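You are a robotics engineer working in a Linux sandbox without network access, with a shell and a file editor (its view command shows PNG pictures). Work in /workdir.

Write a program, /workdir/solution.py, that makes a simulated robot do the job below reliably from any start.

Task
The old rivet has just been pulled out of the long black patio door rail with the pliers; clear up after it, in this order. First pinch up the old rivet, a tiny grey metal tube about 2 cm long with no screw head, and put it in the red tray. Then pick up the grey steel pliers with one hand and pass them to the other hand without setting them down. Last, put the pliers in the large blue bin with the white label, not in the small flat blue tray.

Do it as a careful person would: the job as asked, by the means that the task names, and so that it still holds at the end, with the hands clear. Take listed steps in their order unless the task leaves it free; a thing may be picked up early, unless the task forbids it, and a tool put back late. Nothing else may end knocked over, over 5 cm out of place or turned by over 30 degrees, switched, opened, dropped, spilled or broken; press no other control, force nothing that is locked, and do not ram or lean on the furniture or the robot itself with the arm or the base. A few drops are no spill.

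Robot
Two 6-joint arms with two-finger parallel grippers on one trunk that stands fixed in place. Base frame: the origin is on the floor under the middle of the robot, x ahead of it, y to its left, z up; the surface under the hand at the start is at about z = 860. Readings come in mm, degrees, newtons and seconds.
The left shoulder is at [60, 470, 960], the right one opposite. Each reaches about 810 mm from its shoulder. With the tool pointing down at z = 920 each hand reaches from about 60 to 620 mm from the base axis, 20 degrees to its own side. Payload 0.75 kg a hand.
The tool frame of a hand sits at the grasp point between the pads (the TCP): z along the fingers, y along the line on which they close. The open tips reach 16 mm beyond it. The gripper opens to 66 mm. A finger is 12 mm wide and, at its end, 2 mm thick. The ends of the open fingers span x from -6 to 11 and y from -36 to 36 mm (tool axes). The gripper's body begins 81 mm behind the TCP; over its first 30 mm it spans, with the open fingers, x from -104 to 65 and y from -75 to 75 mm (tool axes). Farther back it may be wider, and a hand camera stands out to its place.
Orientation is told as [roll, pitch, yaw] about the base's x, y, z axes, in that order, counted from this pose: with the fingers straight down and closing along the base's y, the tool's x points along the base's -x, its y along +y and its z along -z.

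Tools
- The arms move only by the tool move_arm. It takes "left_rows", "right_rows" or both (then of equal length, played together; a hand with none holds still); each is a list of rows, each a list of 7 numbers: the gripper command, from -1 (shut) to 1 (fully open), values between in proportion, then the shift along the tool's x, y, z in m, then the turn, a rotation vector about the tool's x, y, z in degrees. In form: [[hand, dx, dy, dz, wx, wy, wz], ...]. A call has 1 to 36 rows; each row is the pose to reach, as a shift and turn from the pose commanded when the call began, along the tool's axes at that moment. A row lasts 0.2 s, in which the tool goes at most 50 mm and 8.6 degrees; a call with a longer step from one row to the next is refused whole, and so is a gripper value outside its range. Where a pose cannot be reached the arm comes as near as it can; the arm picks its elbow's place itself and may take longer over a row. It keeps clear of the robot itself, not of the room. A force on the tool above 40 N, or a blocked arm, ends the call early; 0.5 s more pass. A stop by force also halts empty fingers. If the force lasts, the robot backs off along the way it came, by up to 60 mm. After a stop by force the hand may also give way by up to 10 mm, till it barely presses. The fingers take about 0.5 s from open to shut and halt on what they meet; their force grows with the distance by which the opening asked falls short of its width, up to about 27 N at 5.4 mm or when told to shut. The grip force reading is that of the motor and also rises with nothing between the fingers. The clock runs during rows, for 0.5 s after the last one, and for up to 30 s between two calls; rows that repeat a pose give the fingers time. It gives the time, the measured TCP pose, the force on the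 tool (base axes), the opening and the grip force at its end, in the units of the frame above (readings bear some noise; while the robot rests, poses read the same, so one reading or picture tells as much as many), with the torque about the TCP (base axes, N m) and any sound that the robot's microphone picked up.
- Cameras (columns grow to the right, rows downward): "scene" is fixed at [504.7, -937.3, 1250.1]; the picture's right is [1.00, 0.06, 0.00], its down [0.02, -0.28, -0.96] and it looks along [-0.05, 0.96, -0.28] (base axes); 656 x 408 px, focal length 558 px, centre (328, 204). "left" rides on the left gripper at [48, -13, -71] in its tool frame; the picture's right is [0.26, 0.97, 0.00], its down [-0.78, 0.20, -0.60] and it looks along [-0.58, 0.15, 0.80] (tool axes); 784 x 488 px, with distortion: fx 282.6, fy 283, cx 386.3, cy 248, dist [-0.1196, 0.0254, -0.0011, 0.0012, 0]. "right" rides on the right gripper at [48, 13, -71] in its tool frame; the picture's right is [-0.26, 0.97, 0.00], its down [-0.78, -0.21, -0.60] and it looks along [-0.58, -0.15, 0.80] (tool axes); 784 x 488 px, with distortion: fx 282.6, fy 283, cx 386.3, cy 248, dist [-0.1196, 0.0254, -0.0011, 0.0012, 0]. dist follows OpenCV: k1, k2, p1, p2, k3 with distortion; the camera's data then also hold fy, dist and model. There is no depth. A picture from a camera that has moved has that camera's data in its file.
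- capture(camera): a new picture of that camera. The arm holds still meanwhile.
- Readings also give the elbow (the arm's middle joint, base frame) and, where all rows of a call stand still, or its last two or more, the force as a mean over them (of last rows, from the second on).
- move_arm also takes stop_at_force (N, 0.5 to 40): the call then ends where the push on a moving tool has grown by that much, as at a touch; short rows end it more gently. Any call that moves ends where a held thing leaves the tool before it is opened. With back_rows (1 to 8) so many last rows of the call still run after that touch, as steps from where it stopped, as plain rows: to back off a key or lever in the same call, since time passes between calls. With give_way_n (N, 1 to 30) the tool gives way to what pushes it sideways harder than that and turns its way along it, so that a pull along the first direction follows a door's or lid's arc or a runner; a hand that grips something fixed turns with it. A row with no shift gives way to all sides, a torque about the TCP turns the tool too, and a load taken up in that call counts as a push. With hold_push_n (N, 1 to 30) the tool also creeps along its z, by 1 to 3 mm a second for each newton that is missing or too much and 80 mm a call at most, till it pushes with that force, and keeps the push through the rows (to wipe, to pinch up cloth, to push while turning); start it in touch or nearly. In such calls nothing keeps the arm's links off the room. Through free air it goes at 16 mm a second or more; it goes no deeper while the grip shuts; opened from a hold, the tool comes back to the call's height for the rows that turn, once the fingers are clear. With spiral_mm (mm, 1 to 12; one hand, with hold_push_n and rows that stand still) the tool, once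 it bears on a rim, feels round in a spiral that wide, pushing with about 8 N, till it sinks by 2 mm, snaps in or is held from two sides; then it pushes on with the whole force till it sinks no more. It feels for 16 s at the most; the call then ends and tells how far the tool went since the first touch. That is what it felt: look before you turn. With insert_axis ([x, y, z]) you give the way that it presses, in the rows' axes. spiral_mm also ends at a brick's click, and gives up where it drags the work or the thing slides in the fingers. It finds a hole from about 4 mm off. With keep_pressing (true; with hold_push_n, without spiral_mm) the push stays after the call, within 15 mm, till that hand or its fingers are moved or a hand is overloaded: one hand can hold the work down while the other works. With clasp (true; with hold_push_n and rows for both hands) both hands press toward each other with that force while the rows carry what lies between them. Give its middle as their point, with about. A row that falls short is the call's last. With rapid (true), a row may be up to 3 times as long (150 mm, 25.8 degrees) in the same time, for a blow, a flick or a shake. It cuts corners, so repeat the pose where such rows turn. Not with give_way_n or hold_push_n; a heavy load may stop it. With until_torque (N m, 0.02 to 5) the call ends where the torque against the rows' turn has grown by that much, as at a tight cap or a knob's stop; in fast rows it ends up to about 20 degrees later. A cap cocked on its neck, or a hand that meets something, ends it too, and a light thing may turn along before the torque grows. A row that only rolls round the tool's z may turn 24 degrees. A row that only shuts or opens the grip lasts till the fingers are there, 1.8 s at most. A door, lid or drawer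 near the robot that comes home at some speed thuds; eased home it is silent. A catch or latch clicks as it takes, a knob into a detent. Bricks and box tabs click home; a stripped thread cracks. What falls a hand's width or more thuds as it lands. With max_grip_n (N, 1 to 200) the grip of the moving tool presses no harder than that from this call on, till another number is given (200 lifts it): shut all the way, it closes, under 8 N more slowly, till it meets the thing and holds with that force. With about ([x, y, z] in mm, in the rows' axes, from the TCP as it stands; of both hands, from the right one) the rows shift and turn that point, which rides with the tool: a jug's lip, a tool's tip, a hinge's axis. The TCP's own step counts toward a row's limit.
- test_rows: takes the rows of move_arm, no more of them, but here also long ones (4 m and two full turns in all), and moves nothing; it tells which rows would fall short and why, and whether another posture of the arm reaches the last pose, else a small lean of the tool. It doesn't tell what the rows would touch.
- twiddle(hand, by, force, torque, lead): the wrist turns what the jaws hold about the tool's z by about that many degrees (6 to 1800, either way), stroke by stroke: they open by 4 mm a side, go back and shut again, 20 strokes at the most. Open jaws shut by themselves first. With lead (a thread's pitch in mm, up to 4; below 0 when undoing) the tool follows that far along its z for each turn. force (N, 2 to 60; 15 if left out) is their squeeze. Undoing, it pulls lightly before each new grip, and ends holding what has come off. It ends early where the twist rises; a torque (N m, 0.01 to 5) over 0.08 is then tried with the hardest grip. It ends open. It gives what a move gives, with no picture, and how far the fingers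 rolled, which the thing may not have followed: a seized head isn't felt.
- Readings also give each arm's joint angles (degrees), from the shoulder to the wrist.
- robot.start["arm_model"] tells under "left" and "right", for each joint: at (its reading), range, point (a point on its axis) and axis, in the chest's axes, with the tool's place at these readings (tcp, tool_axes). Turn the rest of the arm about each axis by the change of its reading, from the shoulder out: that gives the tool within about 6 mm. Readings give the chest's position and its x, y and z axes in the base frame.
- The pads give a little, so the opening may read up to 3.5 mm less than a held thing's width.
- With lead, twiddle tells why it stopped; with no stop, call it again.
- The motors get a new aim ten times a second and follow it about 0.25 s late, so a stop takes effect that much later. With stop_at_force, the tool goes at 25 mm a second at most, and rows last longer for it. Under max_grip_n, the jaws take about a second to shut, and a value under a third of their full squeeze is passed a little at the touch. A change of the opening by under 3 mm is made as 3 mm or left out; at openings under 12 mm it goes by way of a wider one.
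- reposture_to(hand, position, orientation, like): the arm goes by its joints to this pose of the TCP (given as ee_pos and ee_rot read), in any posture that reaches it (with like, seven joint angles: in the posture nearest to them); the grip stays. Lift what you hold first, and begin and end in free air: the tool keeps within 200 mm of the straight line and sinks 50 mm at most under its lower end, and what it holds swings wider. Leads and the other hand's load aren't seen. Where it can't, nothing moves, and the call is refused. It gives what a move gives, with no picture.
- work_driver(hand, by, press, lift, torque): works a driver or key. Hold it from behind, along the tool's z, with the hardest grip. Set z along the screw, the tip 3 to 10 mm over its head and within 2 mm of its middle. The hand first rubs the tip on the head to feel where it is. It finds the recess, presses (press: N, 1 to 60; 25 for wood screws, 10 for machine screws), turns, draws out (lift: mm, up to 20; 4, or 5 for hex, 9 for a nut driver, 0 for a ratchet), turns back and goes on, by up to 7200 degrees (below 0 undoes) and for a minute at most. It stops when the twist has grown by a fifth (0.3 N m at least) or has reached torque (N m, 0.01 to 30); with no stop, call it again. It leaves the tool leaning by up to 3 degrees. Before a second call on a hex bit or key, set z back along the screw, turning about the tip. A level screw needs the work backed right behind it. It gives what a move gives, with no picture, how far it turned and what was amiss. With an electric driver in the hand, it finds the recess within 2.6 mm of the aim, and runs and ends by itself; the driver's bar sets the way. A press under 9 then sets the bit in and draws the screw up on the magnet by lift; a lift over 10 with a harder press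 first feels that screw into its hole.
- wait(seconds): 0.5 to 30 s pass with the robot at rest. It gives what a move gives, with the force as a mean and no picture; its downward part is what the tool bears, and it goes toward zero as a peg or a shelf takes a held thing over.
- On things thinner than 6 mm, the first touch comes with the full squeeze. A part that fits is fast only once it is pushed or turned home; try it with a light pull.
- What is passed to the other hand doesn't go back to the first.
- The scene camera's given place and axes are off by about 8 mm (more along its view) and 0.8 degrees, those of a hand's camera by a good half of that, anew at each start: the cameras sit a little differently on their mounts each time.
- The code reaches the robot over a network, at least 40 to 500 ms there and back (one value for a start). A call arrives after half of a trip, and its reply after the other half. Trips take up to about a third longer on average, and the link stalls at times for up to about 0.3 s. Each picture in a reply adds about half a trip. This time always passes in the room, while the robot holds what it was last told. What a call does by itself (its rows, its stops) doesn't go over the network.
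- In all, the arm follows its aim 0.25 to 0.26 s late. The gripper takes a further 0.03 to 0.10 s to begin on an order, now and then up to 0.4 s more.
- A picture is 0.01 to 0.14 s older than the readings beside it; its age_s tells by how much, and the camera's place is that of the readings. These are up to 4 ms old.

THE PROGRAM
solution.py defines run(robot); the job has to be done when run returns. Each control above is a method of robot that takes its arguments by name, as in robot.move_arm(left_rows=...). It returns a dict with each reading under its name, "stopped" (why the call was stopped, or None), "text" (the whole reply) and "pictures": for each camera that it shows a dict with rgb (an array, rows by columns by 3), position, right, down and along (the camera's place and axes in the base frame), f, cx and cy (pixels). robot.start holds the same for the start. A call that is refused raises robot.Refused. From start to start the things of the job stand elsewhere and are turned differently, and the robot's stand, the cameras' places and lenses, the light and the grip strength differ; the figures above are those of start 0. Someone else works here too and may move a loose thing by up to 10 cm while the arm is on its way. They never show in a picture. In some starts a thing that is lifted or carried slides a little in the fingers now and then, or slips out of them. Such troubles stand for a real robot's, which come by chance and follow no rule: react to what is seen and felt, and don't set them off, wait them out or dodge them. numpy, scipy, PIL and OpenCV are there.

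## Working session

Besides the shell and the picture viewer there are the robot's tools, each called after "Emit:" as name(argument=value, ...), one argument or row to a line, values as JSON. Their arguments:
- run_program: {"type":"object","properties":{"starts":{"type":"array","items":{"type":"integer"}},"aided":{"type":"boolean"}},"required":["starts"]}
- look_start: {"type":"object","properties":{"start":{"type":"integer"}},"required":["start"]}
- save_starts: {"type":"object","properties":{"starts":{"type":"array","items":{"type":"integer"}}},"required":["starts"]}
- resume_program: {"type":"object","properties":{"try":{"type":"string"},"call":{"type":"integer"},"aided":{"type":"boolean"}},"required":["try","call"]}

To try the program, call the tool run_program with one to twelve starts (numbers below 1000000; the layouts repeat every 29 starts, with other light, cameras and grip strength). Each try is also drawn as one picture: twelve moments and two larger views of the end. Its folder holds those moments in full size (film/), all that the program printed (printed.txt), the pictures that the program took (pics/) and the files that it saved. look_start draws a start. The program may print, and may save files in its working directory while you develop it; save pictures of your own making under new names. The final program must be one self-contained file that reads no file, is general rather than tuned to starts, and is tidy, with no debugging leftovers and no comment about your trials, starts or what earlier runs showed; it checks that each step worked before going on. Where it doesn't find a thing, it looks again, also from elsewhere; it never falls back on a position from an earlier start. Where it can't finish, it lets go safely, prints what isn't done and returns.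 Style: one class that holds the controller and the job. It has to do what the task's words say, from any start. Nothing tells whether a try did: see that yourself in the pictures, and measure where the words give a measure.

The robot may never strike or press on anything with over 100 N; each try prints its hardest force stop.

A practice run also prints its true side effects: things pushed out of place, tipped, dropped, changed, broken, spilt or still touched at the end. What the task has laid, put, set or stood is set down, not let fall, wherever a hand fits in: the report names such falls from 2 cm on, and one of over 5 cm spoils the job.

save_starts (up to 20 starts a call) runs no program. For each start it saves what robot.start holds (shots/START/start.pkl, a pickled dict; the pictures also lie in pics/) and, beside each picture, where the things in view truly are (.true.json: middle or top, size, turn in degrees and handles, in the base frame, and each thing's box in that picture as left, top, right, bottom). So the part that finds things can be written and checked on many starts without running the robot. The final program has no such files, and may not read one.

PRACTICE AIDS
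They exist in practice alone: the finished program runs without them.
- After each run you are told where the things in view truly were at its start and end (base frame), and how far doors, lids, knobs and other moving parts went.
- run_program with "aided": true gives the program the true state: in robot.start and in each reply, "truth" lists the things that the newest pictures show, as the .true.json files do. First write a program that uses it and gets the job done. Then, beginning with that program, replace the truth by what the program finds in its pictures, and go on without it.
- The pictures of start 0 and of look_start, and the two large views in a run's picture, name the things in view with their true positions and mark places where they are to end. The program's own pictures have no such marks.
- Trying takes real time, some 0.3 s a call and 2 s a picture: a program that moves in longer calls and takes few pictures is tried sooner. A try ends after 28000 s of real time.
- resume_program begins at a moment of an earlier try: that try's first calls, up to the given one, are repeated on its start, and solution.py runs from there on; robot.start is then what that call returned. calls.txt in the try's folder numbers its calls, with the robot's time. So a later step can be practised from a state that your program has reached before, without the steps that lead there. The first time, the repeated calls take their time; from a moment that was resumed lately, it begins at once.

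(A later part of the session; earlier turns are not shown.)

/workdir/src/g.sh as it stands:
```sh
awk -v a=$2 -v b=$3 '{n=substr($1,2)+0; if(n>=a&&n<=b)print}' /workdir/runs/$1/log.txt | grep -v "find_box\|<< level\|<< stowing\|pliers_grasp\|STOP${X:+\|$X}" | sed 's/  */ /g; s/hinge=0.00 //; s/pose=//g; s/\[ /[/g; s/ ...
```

Emit:
run_program(
  starts=[4,8,17,103,108,16,26,19],
)

```text
start 4: the program ran to its end; ended at 257 s after 99 calls; force stops 0; side effects: none; picture: runs/021_start4/film.png
truly, at the start (base frame, mm): old hollow rivet middle [370.0, 20.0, 862.0], turned -90.0 degrees; red scrap tray middle [488.0, -149.0, 875.0], turned -89.0 degrees; slip-joint pliers middle [675.0, -163.0, 866.0], turned 139.0 degrees; blue roller bin middle [515.0, 87.0, 890.0], turned -83.0 degrees; old slotted screw middle [379.0, 204.0, 898.0], turned 0.0 degrees; worn door roller middle [369.0, 242.0, 896.0], turned -91.0 degrees; driver chuck middle [353.0, -279.0, 885.0], turned to -0.0 degrees (shut 0.0, open 360.0); worn wheel at the rail's vice end middle [360.0, 263.0, 897.0], turned to 0.0 degrees (shut 0.0, open 360.0); torque collar middle [351.0, -306.0, 885.0], turned to 80.0 degrees (shut 0.0, open 240.0); direction switch middle [319.0, -356.0, 885.0], slid to 14.0 (shut 0.0, open 14.0); driver trigger middle [389.0, -344.0, 885.0], slid to -0.0 (shut 0.0, open 8.0); cordless driver middle [399.0, -370.0, 885.0], turned 86.0 degrees; orange front battery latch middle [493.0, -348.0, 885.0], turned to -0.0 degrees (shut 0.0, open 7.0); deck board offcut middle [388.0, 384.0, 872.0], turned -90.0 degrees; orange-latched battery middle [483.0, -376.0, 885.0], turned 86.0 degrees
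truly, at the end (base frame, mm): old hollow rivet middle [486.0, -148.0, 866.0], turned -52.0 degrees; red scrap tray middle [486.0, -149.0, 875.0], turned -89.0 degrees; slip-joint pliers middle [506.0, 85.0, 869.0], turned 149.0 degrees; blue roller bin middle [515.0, 87.0, 890.0], turned -83.0 degrees; direction switch middle [319.0, -356.0, 885.0], slid to 14.0 (shut 0.0, open 14.0); torque collar middle [351.0, -306.0, 885.0], turned to 80.0 degrees (shut 0.0, open 240.0); cordless driver middle [399.0, -370.0, 885.0], turned 86.0 degrees; driver chuck middle [353.0, -279.0, 885.0], turned to -0.0 degrees (shut 0.0, open 360.0); driver trigger middle [389.0, -344.0, 885.0], slid to -0.0 (shut 0.0, open 8.0); deck board offcut middle [388.0, 384.0, 872.0], turned -90.0 degrees; orange-latched battery middle [483.0, -376.0, 885.0], turned 86.0 degrees; orange front battery latch middle [493.0, -348.0, 885.0], turned to -0.0 degrees (shut 0.0, open 7.0); orange rear battery latch middle [489.0, -404.0, 885.0], turned to -0.0 degrees (shut 0.0, open 7.0); patio door rail middle [379.0, 620.0, 898.0], turned -90.0 degrees; pliers handle middle [506.0, 102.0, 871.0], turned to -0.0 degrees (shut 0.0, open 26.0)
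truly, parts that move: driver chuck turns from 0 (shut) to 360 (open) degrees: -0 at the start, -0 to -0 on the way, -0 at the end; worn wheel at the rail's vice end turns from 0 (shut) to 360 (open) degrees: 0 at the start, 0 to 0 on the way, 0 at the end; torque collar turns from 0 (shut) to 240 (open) degrees: 80 at the start, 80 to 80 on the way, 80 at the end; direction switch slides from 0 (shut) to 14 (open) mm: 14 at the start, 14 to 14 on the way, 14 at the end; driver trigger slides from 0 (shut) to 8 (open) mm: -0 at the start, -0 to -0 on the way, -0 at the end; orange front battery latch turns from 0 (shut) to 7 (open) degrees: -0 at the start, -0 to -0 on the way, -0 at the end; pliers handle turns from 0 (shut) to 26 (open) degrees: 11 at the start, -0 to 26 on the way, -0 at the end; nylon roller wheel turns from 0 (shut) to 360 (open) degrees: -0 at the start, -0 to -0 on the way, -0 at the end
Done: put the rivet in the red tray
Done: pass the pliers to the other hand
Done: put the pliers in the blue bin
Done: take the hands clear

start 8: the program ran to its end; ended at 243 s after 92 calls; force stops 0; side effects: driver was pushed out of place; picture: runs/021_start8/film.png
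truly, at the start (base frame, mm): old hollow rivet middle [420.0, 120.0, 862.0], turned -90.0 degrees; red scrap tray middle [483.0, -87.0, 875.0], turned -100.0 degrees; slip-joint pliers middle [704.0, -181.0, 866.0], turned -161.0 degrees; blue roller bin middle [607.0, 204.0, 890.0], turned 87.0 degrees; driver chuck middle [403.0, -178.0, 885.0], turned to -0.0 degrees (shut 0.0, open 360.0); old slotted screw middle [429.0, 304.0, 898.0], turned 0.0 degrees; torque collar middle [402.0, -206.0, 885.0], turned to 80.0 degrees (shut 0.0, open 240.0); direction switch middle [369.0, -256.0, 885.0], slid to 14.0 (shut 0.0, open 14.0); worn door roller middle [419.0, 342.0, 896.0], turned -91.0 degrees; worn wheel at the rail's vice end middle [409.0, 363.0, 897.0], turned to 0.0 degrees (shut 0.0, open 360.0); driver trigger middle [439.0, -244.0, 885.0], slid to -0.0 (shut 0.0, open 8.0); cordless driver middle [449.0, -270.0, 885.0], turned 86.0 degrees; orange front battery latch middle [543.0, -248.0, 885.0], turned to -0.0 degrees (shut 0.0, open 7.0); orange-latched battery middle [533.0, -276.0, 885.0], turned 86.0 degrees; orange rear battery latch middle [539.0, -304.0, 885.0], turned to -0.0 degrees (shut 0.0, open 7.0); deck board offcut middle [438.0, 484.0, 872.0], turned -90.0 degrees
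truly, at the end (base frame, mm): old hollow rivet middle [487.0, -88.0, 866.0], turned -143.0 degrees; red scrap tray middle [483.0, -87.0, 875.0], turned -100.0 degrees; slip-joint pliers middle [596.0, 201.0, 869.0], turned 139.0 degrees; blue roller bin middle [605.0, 202.0, 890.0], turned 87.0 degrees; direction switch middle [306.0, -272.0, 891.0], slid to 14.0 (shut 0.0, open 14.0); cordless driver middle [385.0, -284.0, 889.0], turned 87.0 degrees; driver trigger middle [375.0, -259.0, 889.0], slid to -0.0 (shut 0.0, open 8.0); torque collar middle [337.0, -222.0, 890.0], turned to 80.0 degrees (shut 0.0, open 240.0); driver chuck middle [338.0, -194.0, 890.0], turned to -0.0 degrees (shut 0.0, open 360.0); orange rear battery latch middle [476.0, -318.0, 886.0], turned to -0.0 degrees (shut 0.0, open 7.0); orange-latched battery middle [470.0, -289.0, 886.0], turned 87.0 degrees; deck board offcut middle [438.0, 484.0, 872.0], turned -90.0 degrees; pliers handle middle [599.0, 218.0, 871.0], turned to -0.0 degrees (shut 0.0, open 26.0)
truly, parts that move: driver chuck turns from 0 (shut) to 360 (open) degrees: -0 at the start, -0 to -0 on the way, -0 at the end; torque collar turns from 0 (shut) to 240 (open) degrees: 80 at the start, 80 to 80 on the way, 80 at the end; direction switch slides from 0 (shut) to 14 (open) mm: 14 at the start, 14 to 14 on the way, 14 at the end; worn wheel at the rail's vice end turns from 0 (shut) to 360 (open) degrees: 0 at the start, 0 to 0 on the way, 0 at the end; driver trigger slides from 0 (shut) to 8 (open) mm: -0 at the start, -0 to -0 on the way, -0 at the end; orange front battery latch turns from 0 (shut) to 7 (open) degrees: -0 at the start, -0 to -0 on the way, -0 at the end; orange rear battery latch turns from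 0 (shut) to 7 (open) degrees: -0 at the start, -0 to -0 on the way, -0 at the end; nylon roller wheel turns from 0 (shut) to 360 (open) degrees: -0 at the start, -0 to -0 on the way, -0 at the end
Done: put the rivet in the red tray
Done: pass the pliers to the other hand
Done: put the pliers in the blue bin
Done: take the hands clear

start 17: the program ran to its end; ended at 295 s after 119 calls; force stops 0; side effects: none; picture: runs/021_start17/film.png
truly, at the start (base frame, mm): old hollow rivet middle [370.0, 70.0, 862.0], turned -90.0 degrees; red scrap tray middle [468.0, -73.0, 875.0], turned -8.0 degrees; slip-joint pliers middle [680.0, -104.0, 866.0], turned 135.0 degrees; blue roller bin middle [545.0, 172.0, 890.0], turned 93.0 degrees; driver chuck middle [353.0, -229.0, 885.0], turned to -0.0 degrees (shut 0.0, open 360.0); old slotted screw middle [379.0, 254.0, 898.0], turned 0.0 degrees; torque collar middle [351.0, -256.0, 885.0], turned to 80.0 degrees (shut 0.0, open 240.0); worn wheel at the rail's vice end middle [360.0, 313.0, 897.0], turned to 0.0 degrees (shut 0.0, open 360.0); direction switch middle [319.0, -306.0, 885.0], slid to 14.0 (shut 0.0, open 14.0); driver trigger middle [389.0, -294.0, 885.0], slid to -0.0 (shut 0.0, open 8.0); cordless driver middle [399.0, -320.0, 885.0], turned 86.0 degrees; orange front battery latch middle [493.0, -298.0, 885.0], turned to -0.0 degrees (shut 0.0, open 7.0); orange-latched battery middle [483.0, -326.0, 885.0], turned 86.0 degrees; deck board offcut middle [388.0, 434.0, 872.0], turned -90.0 degrees; pliers handle middle [655.0, -112.0, 864.0], turned to 11.0 degrees (shut 0.0, open 26.0)
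truly, at the end (base frame, mm): old hollow rivet middle [471.0, -74.0, 866.0], turned -145.0 degrees; red scrap tray middle [468.0, -73.0, 875.0], turned -8.0 degrees; slip-joint pliers middle [539.0, 167.0, 869.0], turned 145.0 degrees; blue roller bin middle [545.0, 172.0, 890.0], turned 93.0 degrees; direction switch middle [319.0, -306.0, 885.0], slid to 14.0 (shut 0.0, open 14.0); cordless driver middle [399.0, -320.0, 885.0], turned 86.0 degrees; torque collar middle [351.0, -256.0, 885.0], turned to 80.0 degrees (shut 0.0, open 240.0); driver trigger middle [389.0, -294.0, 885.0], slid to -0.0 (shut 0.0, open 8.0); driver chuck middle [353.0, -229.0, 885.0], turned to -0.0 degrees (shut 0.0, open 360.0); deck board offcut middle [388.0, 434.0, 872.0], turned -90.0 degrees; orange rear battery latch middle [489.0, -354.0, 885.0], turned to -0.0 degrees (shut 0.0, open 7.0); orange-latched battery middle [483.0, -326.0, 885.0], turned 86.0 degrees; orange front battery latch middle [493.0, -298.0, 885.0], turned to -0.0 degrees (shut 0.0, open 7.0); patio door rail middle [379.0, 670.0, 898.0], turned -90.0 degrees; pliers handle middle [540.0, 184.0, 871.0], turned to 0.0 degrees (shut 0.0, open 26.0)
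truly, parts that move: driver chuck turns from 0 (shut) to 360 (open) degrees: -0 at the start, -0 to -0 on the way, -0 at the end; torque collar turns from 0 (shut) to 240 (open) degrees: 80 at the start, 80 to 80 on the way, 80 at the end; worn wheel at the rail's vice end turns from 0 (shut) to 360 (open) degrees: 0 at the start, 0 to 0 on the way, 0 at the end; direction switch slides from 0 (shut) to 14 (open) mm: 14 at the start, 14 to 14 on the way, 14 at the end; driver trigger slides from 0 (shut) to 8 (open) mm: -0 at the start, -0 to -0 on the way, -0 at the end; orange front battery latch turns from 0 (shut) to 7 (open) degrees: -0 at the start, -0 to -0 on the way, -0 at the end; pliers handle turns from 0 (shut) to 26 (open) degrees: 11 at the start, -0 to 26 on the way, 0 at the end; nylon roller wheel turns from 0 (shut) to 360 (open) degrees: -0 at the start, -0 to -0 on the way, -0 at the end
Done: put the rivet in the red tray
Done: pass the pliers to the other hand
Done: put the pliers in the blue bin
Done: take the hands clear

start 103: the program ran to its end; ended at 268 s after 99 calls; force stops 0; side effects: none; picture: runs/021_start103/film.png
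truly, at the start (base frame, mm): old hollow rivet middle [420.0, -30.0, 862.0], turned -90.0 degrees; red scrap tray middle [467.0, -136.0, 875.0], turned -105.0 degrees; slip-joint pliers middle [727.0, -268.0, 866.0], turned 130.0 degrees; blue roller bin middle [580.0, 50.0, 890.0], turned -90.0 degrees; old slotted screw middle [429.0, 154.0, 898.0], turned 0.0 degrees; worn door roller middle [419.0, 192.0, 896.0], turned -91.0 degrees; worn wheel at the rail's vice end middle [409.0, 213.0, 897.0], turned to 0.0 degrees (shut 0.0, open 360.0); driver chuck middle [403.0, -328.0, 885.0], turned to -0.0 degrees (shut 0.0, open 360.0); torque collar middle [402.0, -356.0, 885.0], turned to 80.0 degrees (shut 0.0, open 240.0); direction switch middle [369.0, -406.0, 885.0], slid to 14.0 (shut 0.0, open 14.0); driver trigger middle [439.0, -394.0, 885.0], slid to -0.0 (shut 0.0, open 8.0); cordless driver middle [449.0, -420.0, 885.0], turned 86.0 degrees; deck board offcut middle [438.0, 334.0, 872.0], turned -90.0 degrees; orange front battery latch middle [543.0, -398.0, 885.0], turned to -0.0 degrees (shut 0.0, open 7.0); orange-latched battery middle [533.0, -426.0, 885.0], turned 86.0 degrees
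truly, at the end (base frame, mm): old hollow rivet middle [470.0, -136.0, 866.0], turned 124.0 degrees; red scrap tray middle [467.0, -136.0, 875.0], turned -105.0 degrees; slip-joint pliers middle [572.0, 50.0, 869.0], turned 143.0 degrees; blue roller bin middle [580.0, 50.0, 890.0], turned -90.0 degrees; direction switch middle [369.0, -406.0, 885.0], slid to 14.0 (shut 0.0, open 14.0); torque collar middle [402.0, -356.0, 885.0], turned to 80.0 degrees (shut 0.0, open 240.0); driver chuck middle [403.0, -328.0, 885.0], turned to -0.0 degrees (shut 0.0, open 360.0); cordless driver middle [449.0, -420.0, 885.0], turned 86.0 degrees; driver trigger middle [439.0, -394.0, 885.0], slid to -0.0 (shut 0.0, open 8.0); deck board offcut middle [438.0, 334.0, 872.0], turned -90.0 degrees; patio door rail middle [429.0, 570.0, 898.0], turned -90.0 degrees; orange front battery latch middle [543.0, -398.0, 885.0], turned to -0.0 degrees (shut 0.0, open 7.0); orange-latched battery middle [533.0, -426.0, 885.0], turned 86.0 degrees
truly, parts that move: worn wheel at the rail's vice end turns from 0 (shut) to 360 (open) degrees: 0 at the start, 0 to 0 on the way, 0 at the end; driver chuck turns from 0 (shut) to 360 (open) degrees: -0 at the start, -0 to -0 on the way, -0 at the end; torque collar turns from 0 (shut) to 240 (open) degrees: 80 at the start, 80 to 80 on the way, 80 at the end; direction switch slides from 0 (shut) to 14 (open) mm: 14 at the start, 14 to 14 on the way, 14 at the end; driver trigger slides from 0 (shut) to 8 (open) mm: -0 at the start, -0 to -0 on the way, -0 at the end; orange front battery latch turns from 0 (shut) to 7 (open) degrees: -0 at the start, -0 to -0 on the way, -0 at the end; nylon roller wheel turns from 0 (shut) to 360 (open) degrees: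 -0 at the start, -0 to -0 on the way, -0 at the end; pliers handle turns from 0 (shut) to 26 (open) degrees: 11 at the start, -0 to 26 on the way, -0 at the end
Done: put the rivet in the red tray
Done: pass the pliers to the other hand
Done: put the pliers in the blue bin
Done: take the hands clear

start 108: the program ran to its end; ended at 189 s after 81 calls; force stops 0; side effects: none; picture: runs/021_start108/film.png
truly, at the start (base frame, mm): old hollow rivet middle [370.0, -80.0, 862.0], turned -90.0 degrees; red scrap tray middle [429.0, -291.0, 875.0], turned -86.0 degrees; slip-joint pliers middle [700.0, -278.0, 866.0], turned -112.0 degrees; blue roller bin middle [534.0, 79.0, 890.0], turned 84.0 degrees; old slotted screw middle [379.0, 104.0, 898.0], turned 0.0 degrees; worn door roller middle [369.0, 142.0, 896.0], turned -91.0 degrees; worn wheel at the rail's vice end middle [359.0, 163.0, 897.0], turned to 0.0 degrees (shut 0.0, open 360.0); driver chuck middle [353.0, -378.0, 885.0], turned to -0.0 degrees (shut 0.0, open 360.0); deck board offcut middle [388.0, 284.0, 872.0], turned -90.0 degrees; torque collar middle [352.0, -406.0, 885.0], turned to 80.0 degrees (shut 0.0, open 240.0); direction switch middle [319.0, -456.0, 885.0], slid to 14.0 (shut 0.0, open 14.0); driver trigger middle [389.0, -444.0, 885.0], slid to -0.0 (shut 0.0, open 8.0); cordless driver middle [399.0, -470.0, 885.0], turned 86.0 degrees; orange-latched battery middle [483.0, -476.0, 885.0], turned 86.0 degrees
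truly, at the end (base frame, mm): old hollow rivet middle [430.0, -295.0, 866.0], turned -74.0 degrees; red scrap tray middle [429.0, -291.0, 875.0], turned -86.0 degrees; slip-joint pliers middle [529.0, 73.0, 869.0], turned 138.0 degrees; blue roller bin middle [534.0, 79.0, 890.0], turned 84.0 degrees; driver chuck middle [353.0, -378.0, 885.0], turned to -0.0 degrees (shut 0.0, open 360.0); torque collar middle [352.0, -406.0, 885.0], turned to 80.0 degrees (shut 0.0, open 240.0); direction switch middle [319.0, -456.0, 885.0], slid to 14.0 (shut 0.0, open 14.0); driver trigger middle [389.0, -444.0, 885.0], slid to -0.0 (shut 0.0, open 8.0); deck board offcut middle [388.0, 284.0, 872.0], turned -90.0 degrees; cordless driver middle [399.0, -470.0, 885.0], turned 86.0 degrees; patio door rail middle [379.0, 520.0, 898.0], turned -90.0 degrees; orange front battery latch middle [493.0, -448.0, 885.0], turned to -0.0 degrees (shut 0.0, open 7.0); orange-latched battery middle [483.0, -476.0, 885.0], turned 86.0 degrees; orange rear battery latch middle [489.0, -504.0, 885.0], turned to -0.0 degrees (shut 0.0, open 7.0)
truly, parts that move: worn wheel at the rail's vice end turns from 0 (shut) to 360 (open) degrees: 0 at the start, 0 to 0 on the way, 0 at the end; driver chuck turns from 0 (shut) to 360 (open) degrees: -0 at the start, -0 to -0 on the way, -0 at the end; torque collar turns from 0 (shut) to 240 (open) degrees: 80 at the start, 80 to 80 on the way, 80 at the end; direction switch slides from 0 (shut) to 14 (open) mm: 14 at the start, 14 to 14 on the way, 14 at the end; driver trigger slides from 0 (shut) to 8 (open) mm: -0 at the start, -0 to -0 on the way, -0 at the end; nylon roller wheel turns from 0 (shut) to 360 (open) degrees: -0 at the start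, -0 to -0 on the way, -0 at the end; steel roller wheel turns from 0 (shut) to 360 (open) degrees: -0 at the start, -0 to -0 on the way, -0 at the end; orange front battery latch turns from 0 (shut) to 7 (open) degrees: -0 at the start, -0 to -0 on the way, -0 at the end
Done: put the rivet in the red tray
Done: pass the pliers to the other hand
Done: put the pliers in the blue bin
Done: take the hands clear

start 16: the program ran to its end; ended at 275 s after 95 calls; force stops 0; side effects: none; picture: runs/021_start16/film.png
truly, at the start (base frame, mm): old hollow rivet middle [420.0, -30.0, 862.0], turned -90.0 degrees; red scrap tray middle [467.0, -136.0, 875.0], turned -105.0 degrees; slip-joint pliers middle [727.0, -268.0, 866.0], turned 130.0 degrees; blue roller bin middle [580.0, 50.0, 890.0], turned -90.0 degrees; old slotted screw middle [429.0, 154.0, 898.0], turned 0.0 degrees; worn wheel at the rail's vice end middle [409.0, 213.0, 897.0], turned to 0.0 degrees (shut 0.0, open 360.0); worn door roller middle [419.0, 192.0, 896.0], turned -91.0 degrees; driver chuck middle [403.0, -328.0, 885.0], turned to -0.0 degrees (shut 0.0, open 360.0); torque collar middle [402.0, -356.0, 885.0], turned to 80.0 degrees (shut 0.0, open 240.0); direction switch middle [369.0, -406.0, 885.0], slid to 14.0 (shut 0.0, open 14.0); driver trigger middle [439.0, -394.0, 885.0], slid to -0.0 (shut 0.0, open 8.0); cordless driver middle [449.0, -420.0, 885.0], turned 86.0 degrees; deck board offcut middle [438.0, 334.0, 872.0], turned -90.0 degrees; orange front battery latch middle [543.0, -398.0, 885.0], turned to -0.0 degrees (shut 0.0, open 7.0); orange-latched battery middle [533.0, -426.0, 885.0], turned 86.0 degrees
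truly, at the end (base frame, mm): old hollow rivet middle [466.0, -135.0, 866.0], turned 128.0 degrees; red scrap tray middle [467.0, -136.0, 875.0], turned -105.0 degrees; slip-joint pliers middle [571.0, 50.0, 869.0], turned 144.0 degrees; blue roller bin middle [580.0, 50.0, 890.0], turned -90.0 degrees; direction switch middle [369.0, -406.0, 885.0], slid to 14.0 (shut 0.0, open 14.0); torque collar middle [402.0, -356.0, 885.0], turned to 80.0 degrees (shut 0.0, open 240.0); driver chuck middle [403.0, -328.0, 885.0], turned to -0.0 degrees (shut 0.0, open 360.0); cordless driver middle [449.0, -420.0, 885.0], turned 86.0 degrees; driver trigger middle [439.0, -394.0, 885.0], slid to -0.0 (shut 0.0, open 8.0); deck board offcut middle [438.0, 334.0, 872.0], turned -90.0 degrees; patio door rail middle [429.0, 570.0, 898.0], turned -90.0 degrees; orange front battery latch middle [543.0, -398.0, 885.0], turned to -0.0 degrees (shut 0.0, open 7.0); orange-latched battery middle [533.0, -426.0, 885.0], turned 86.0 degrees
truly, parts that move: worn wheel at the rail's vice end turns from 0 (shut) to 360 (open) degrees: 0 at the start, 0 to 0 on the way, 0 at the end; driver chuck turns from 0 (shut) to 360 (open) degrees: -0 at the start, -0 to -0 on the way, -0 at the end; torque collar turns from 0 (shut) to 240 (open) degrees: 80 at the start, 80 to 80 on the way, 80 at the end; direction switch slides from 0 (shut) to 14 (open) mm: 14 at the start, 14 to 14 on the way, 14 at the end; driver trigger slides from 0 (shut) to 8 (open) mm: -0 at the start, -0 to -0 on the way, -0 at the end; orange front battery latch turns from 0 (shut) to 7 (open) degrees: -0 at the start, -0 to -0 on the way, -0 at the end; pliers handle turns from 0 (shut) to 26 (open) degrees: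 11 at the start, -0 to 26 on the way, 0 at the end; nylon roller wheel turns from 0 (shut) to 360 (open) degrees: -0 at the start, -0 to -0 on the way, -0 at the end
Done: put the rivet in the red tray
Done: pass the pliers to the other hand
Done: put the pliers in the blue bin
Done: take the hands clear

start 26: the program ran to its end; ended at 214 s after 86 calls; force stops 0; side effects: none; picture: runs/021_start26/film.png
truly, at the start (base frame, mm): old hollow rivet middle [370.0, -30.0, 862.0], turned -90.0 degrees; red scrap tray middle [432.0, -251.0, 875.0], turned -82.0 degrees; slip-joint pliers middle [693.0, -236.0, 866.0], turned -109.0 degrees; blue roller bin middle [530.0, 14.0, 890.0], turned 81.0 degrees; old slotted screw middle [379.0, 154.0, 898.0], turned 0.0 degrees; driver chuck middle [353.0, -328.0, 885.0], turned to -0.0 degrees (shut 0.0, open 360.0); worn door roller middle [369.0, 192.0, 896.0], turned -91.0 degrees; worn wheel at the rail's vice end middle [359.0, 213.0, 897.0], turned to 0.0 degrees (shut 0.0, open 360.0); torque collar middle [352.0, -356.0, 885.0], turned to 80.0 degrees (shut 0.0, open 240.0); direction switch middle [319.0, -406.0, 885.0], slid to 14.0 (shut 0.0, open 14.0); driver trigger middle [389.0, -394.0, 885.0], slid to -0.0 (shut 0.0, open 8.0); cordless driver middle [399.0, -420.0, 885.0], turned 86.0 degrees; orange-latched battery middle [483.0, -426.0, 885.0], turned 86.0 degrees; deck board offcut middle [388.0, 334.0, 872.0], turned -90.0 degrees; orange rear battery latch middle [489.0, -454.0, 885.0], turned to -0.0 degrees (shut 0.0, open 7.0)
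truly, at the end (base frame, mm): old hollow rivet middle [431.0, -252.0, 866.0], turned 122.0 degrees; red scrap tray middle [432.0, -251.0, 875.0], turned -82.0 degrees; slip-joint pliers middle [522.0, 11.0, 869.0], turned 134.0 degrees; blue roller bin middle [530.0, 14.0, 890.0], turned 81.0 degrees; direction switch middle [319.0, -406.0, 885.0], slid to 14.0 (shut 0.0, open 14.0); torque collar middle [352.0, -356.0, 885.0], turned to 80.0 degrees (shut 0.0, open 240.0); driver chuck middle [353.0, -328.0, 885.0], turned to -0.0 degrees (shut 0.0, open 360.0); cordless driver middle [399.0, -420.0, 885.0], turned 86.0 degrees; driver trigger middle [389.0, -394.0, 885.0], slid to -0.0 (shut 0.0, open 8.0); deck board offcut middle [388.0, 334.0, 872.0], turned -90.0 degrees; patio door rail middle [379.0, 570.0, 898.0], turned -90.0 degrees; orange front battery latch middle [493.0, -398.0, 885.0], turned to -0.0 degrees (shut 0.0, open 7.0); orange-latched battery middle [483.0, -426.0, 885.0], turned 86.0 degrees; orange rear battery latch middle [489.0, -454.0, 885.0], turned to -0.0 degrees (shut 0.0, open 7.0)
truly, parts that move: driver chuck turns from 0 (shut) to 360 (open) degrees: -0 at the start, -0 to -0 on the way, -0 at the end; worn wheel at the rail's vice end turns from 0 (shut) to 360 (open) degrees: 0 at the start, 0 to 0 on the way, 0 at the end; torque collar turns from 0 (shut) to 240 (open) degrees: 80 at the start, 80 to 80 on the way, 80 at the end; direction switch slides from 0 (shut) to 14 (open) mm: 14 at the start, 14 to 14 on the way, 14 at the end; driver trigger slides from 0 (shut) to 8 (open) mm: -0 at the start, -0 to -0 on the way, -0 at the end; orange rear battery latch turns from 0 (shut) to 7 (open) degrees: -0 at the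 start, -0 to -0 on the way, -0 at the end; nylon roller wheel turns from 0 (shut) to 360 (open) degrees: -0 at the start, -0 to -0 on the way, -0 at the end; steel roller wheel turns from 0 (shut) to 360 (open) degrees: -0 at the start, -0 to -0 on the way, -0 at the end
Done: put the rivet in the red tray
Done: pass the pliers to the other hand
Done: put the pliers in the blue bin
Done: take the hands clear

start 19: the program ran to its end; ended at 247 s after 90 calls; force stops 0; side effects: none; picture: runs/021_start19/film.png
truly, at the start (base frame, mm): old hollow rivet middle [420.0, -30.0, 862.0], turned -90.0 degrees; red scrap tray middle [492.0, -251.0, 875.0], turned 84.0 degrees; slip-joint pliers middle [695.0, -92.0, 866.0], turned -149.0 degrees; blue roller bin middle [590.0, 123.0, 890.0], turned -162.0 degrees; old slotted screw middle [429.0, 154.0, 898.0], turned 0.0 degrees; driver chuck middle [403.0, -329.0, 885.0], turned to -0.0 degrees (shut 0.0, open 360.0); worn door roller middle [419.0, 192.0, 896.0], turned -91.0 degrees; worn wheel at the rail's vice end middle [409.0, 213.0, 897.0], turned to 0.0 degrees (shut 0.0, open 360.0); torque collar middle [401.0, -356.0, 885.0], turned to 80.0 degrees (shut 0.0, open 240.0); direction switch middle [369.0, -406.0, 885.0], slid to 14.0 (shut 0.0, open 14.0); driver trigger middle [439.0, -394.0, 885.0], slid to -0.0 (shut 0.0, open 8.0); cordless driver middle [449.0, -420.0, 885.0], turned 86.0 degrees; orange front battery latch middle [543.0, -398.0, 885.0], turned to -0.0 degrees (shut 0.0, open 7.0); deck board offcut middle [438.0, 334.0, 872.0], turned -90.0 degrees; orange-latched battery middle [533.0, -426.0, 885.0], turned 86.0 degrees
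truly, at the end (base frame, mm): old hollow rivet middle [489.0, -253.0, 866.0], turned -54.0 degrees; red scrap tray middle [492.0, -251.0, 875.0], turned 84.0 degrees; slip-joint pliers middle [581.0, 123.0, 869.0], turned 144.0 degrees; blue roller bin middle [590.0, 123.0, 890.0], turned -162.0 degrees; direction switch middle [369.0, -406.0, 885.0], slid to 14.0 (shut 0.0, open 14.0); torque collar middle [401.0, -356.0, 885.0], turned to 80.0 degrees (shut 0.0, open 240.0); driver chuck middle [403.0, -329.0, 885.0], turned to -0.0 degrees (shut 0.0, open 360.0); cordless driver middle [449.0, -420.0, 885.0], turned 86.0 degrees; driver trigger middle [439.0, -394.0, 885.0], slid to -0.0 (shut 0.0, open 8.0); deck board offcut middle [438.0, 334.0, 872.0], turned -90.0 degrees; patio door rail middle [429.0, 570.0, 898.0], turned -90.0 degrees; orange front battery latch middle [543.0, -398.0, 885.0], turned to -0.0 degrees (shut 0.0, open 7.0); orange-latched battery middle [533.0, -426.0, 885.0], turned 86.0 degrees
truly, parts that move: driver chuck turns from 0 (shut) to 360 (open) degrees: -0 at the start, -0 to -0 on the way, -0 at the end; worn wheel at the rail's vice end turns from 0 (shut) to 360 (open) degrees: 0 at the start, 0 to 0 on the way, 0 at the end; torque collar turns from 0 (shut) to 240 (open) degrees: 80 at the start, 80 to 80 on the way, 80 at the end; direction switch slides from 0 (shut) to 14 (open) mm: 14 at the start, 14 to 14 on the way, 14 at the end; driver trigger slides from 0 (shut) to 8 (open) mm: -0 at the start, -0 to -0 on the way, -0 at the end; orange front battery latch turns from 0 (shut) to 7 (open) degrees: -0 at the start, -0 to -0 on the way, -0 at the end; pliers handle turns from 0 (shut) to 26 (open) degrees: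 11 at the start, -0 to 26 on the way, 0 at the end; nylon roller wheel turns from 0 (shut) to 360 (open) degrees: -0 at the start, -0 to -0 on the way, -0 at the end
Done: put the rivet in the red tray
Done: pass the pliers to the other hand
Done: put the pliers in the blue bin
Done: take the hands clear
```

```bash
cd /workdir && ls runs | tail -20 && wc -l src/*.py && cat g.sh && ls runs/021_start8
```

```text
018_start5
019_start0
019_start12
019_start17
019_start3
019_start7
020_start1
020_start10
020_start16
020_start2
020_start4
020_start8
021_start103
021_start108
021_start16
021_start17
021_start19
021_start26
021_start4
021_start8
     5 src/build.py
   686 src/ctl.py
   584 src/ctl_v1.py
   631 src/ctl_v2.py
   643 src/ctl_v4.py
   660 src/ctl_v5.py
    58 src/dbg.py
    13 src/fake.py
    17 src/fault.py
   159 src/geo.py
    28 src/off.py
     8 src/off2.py
    40 src/pl_off.py
    83 src/plan.py
    26 src/rv.py
    15 src/rvd.py
   424 src/see.py
   428 src/see_exp.py
   341 src/see_old.py
   377 src/see_v2.py
   414 src/see_v3.py
   426 src/see_v4.py
   425 src/see_v5.py
    20 src/t1.py
     6 src/t10.py
     9 src/t11.py
    20 src/t12.py
    24 src/t13.py
    26 src/t14.py
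    18 src/t15.py
    17 src/t16.py
    11 src/t17.py
     8 src/t18.py
    23 src/t19.py
    16 src/t2.py
    22 src/t20.py
    14 src/t21.py
    11 src/t22.py
    10 src/t23.py
    23 src/t24.py
    32 src/t25.py
     5 src/t26.py
    14 src/t27.py
    22 src/t28.py
     7 src/t29.py
    13 src/t3.py
    21 src/t30.py
    38 src/t31.py
    14 src/t32.py
     9 src/t33.py
    19 src/t34.py
    18 src/t35.py
    16 src/t4.py
     8 src/t5.py
    20 src/t6.py
     6 src/t7.py
    30 src/t8.py
    22 src/t9.py
  7083 totalcat: g.sh: No such file or directory
```

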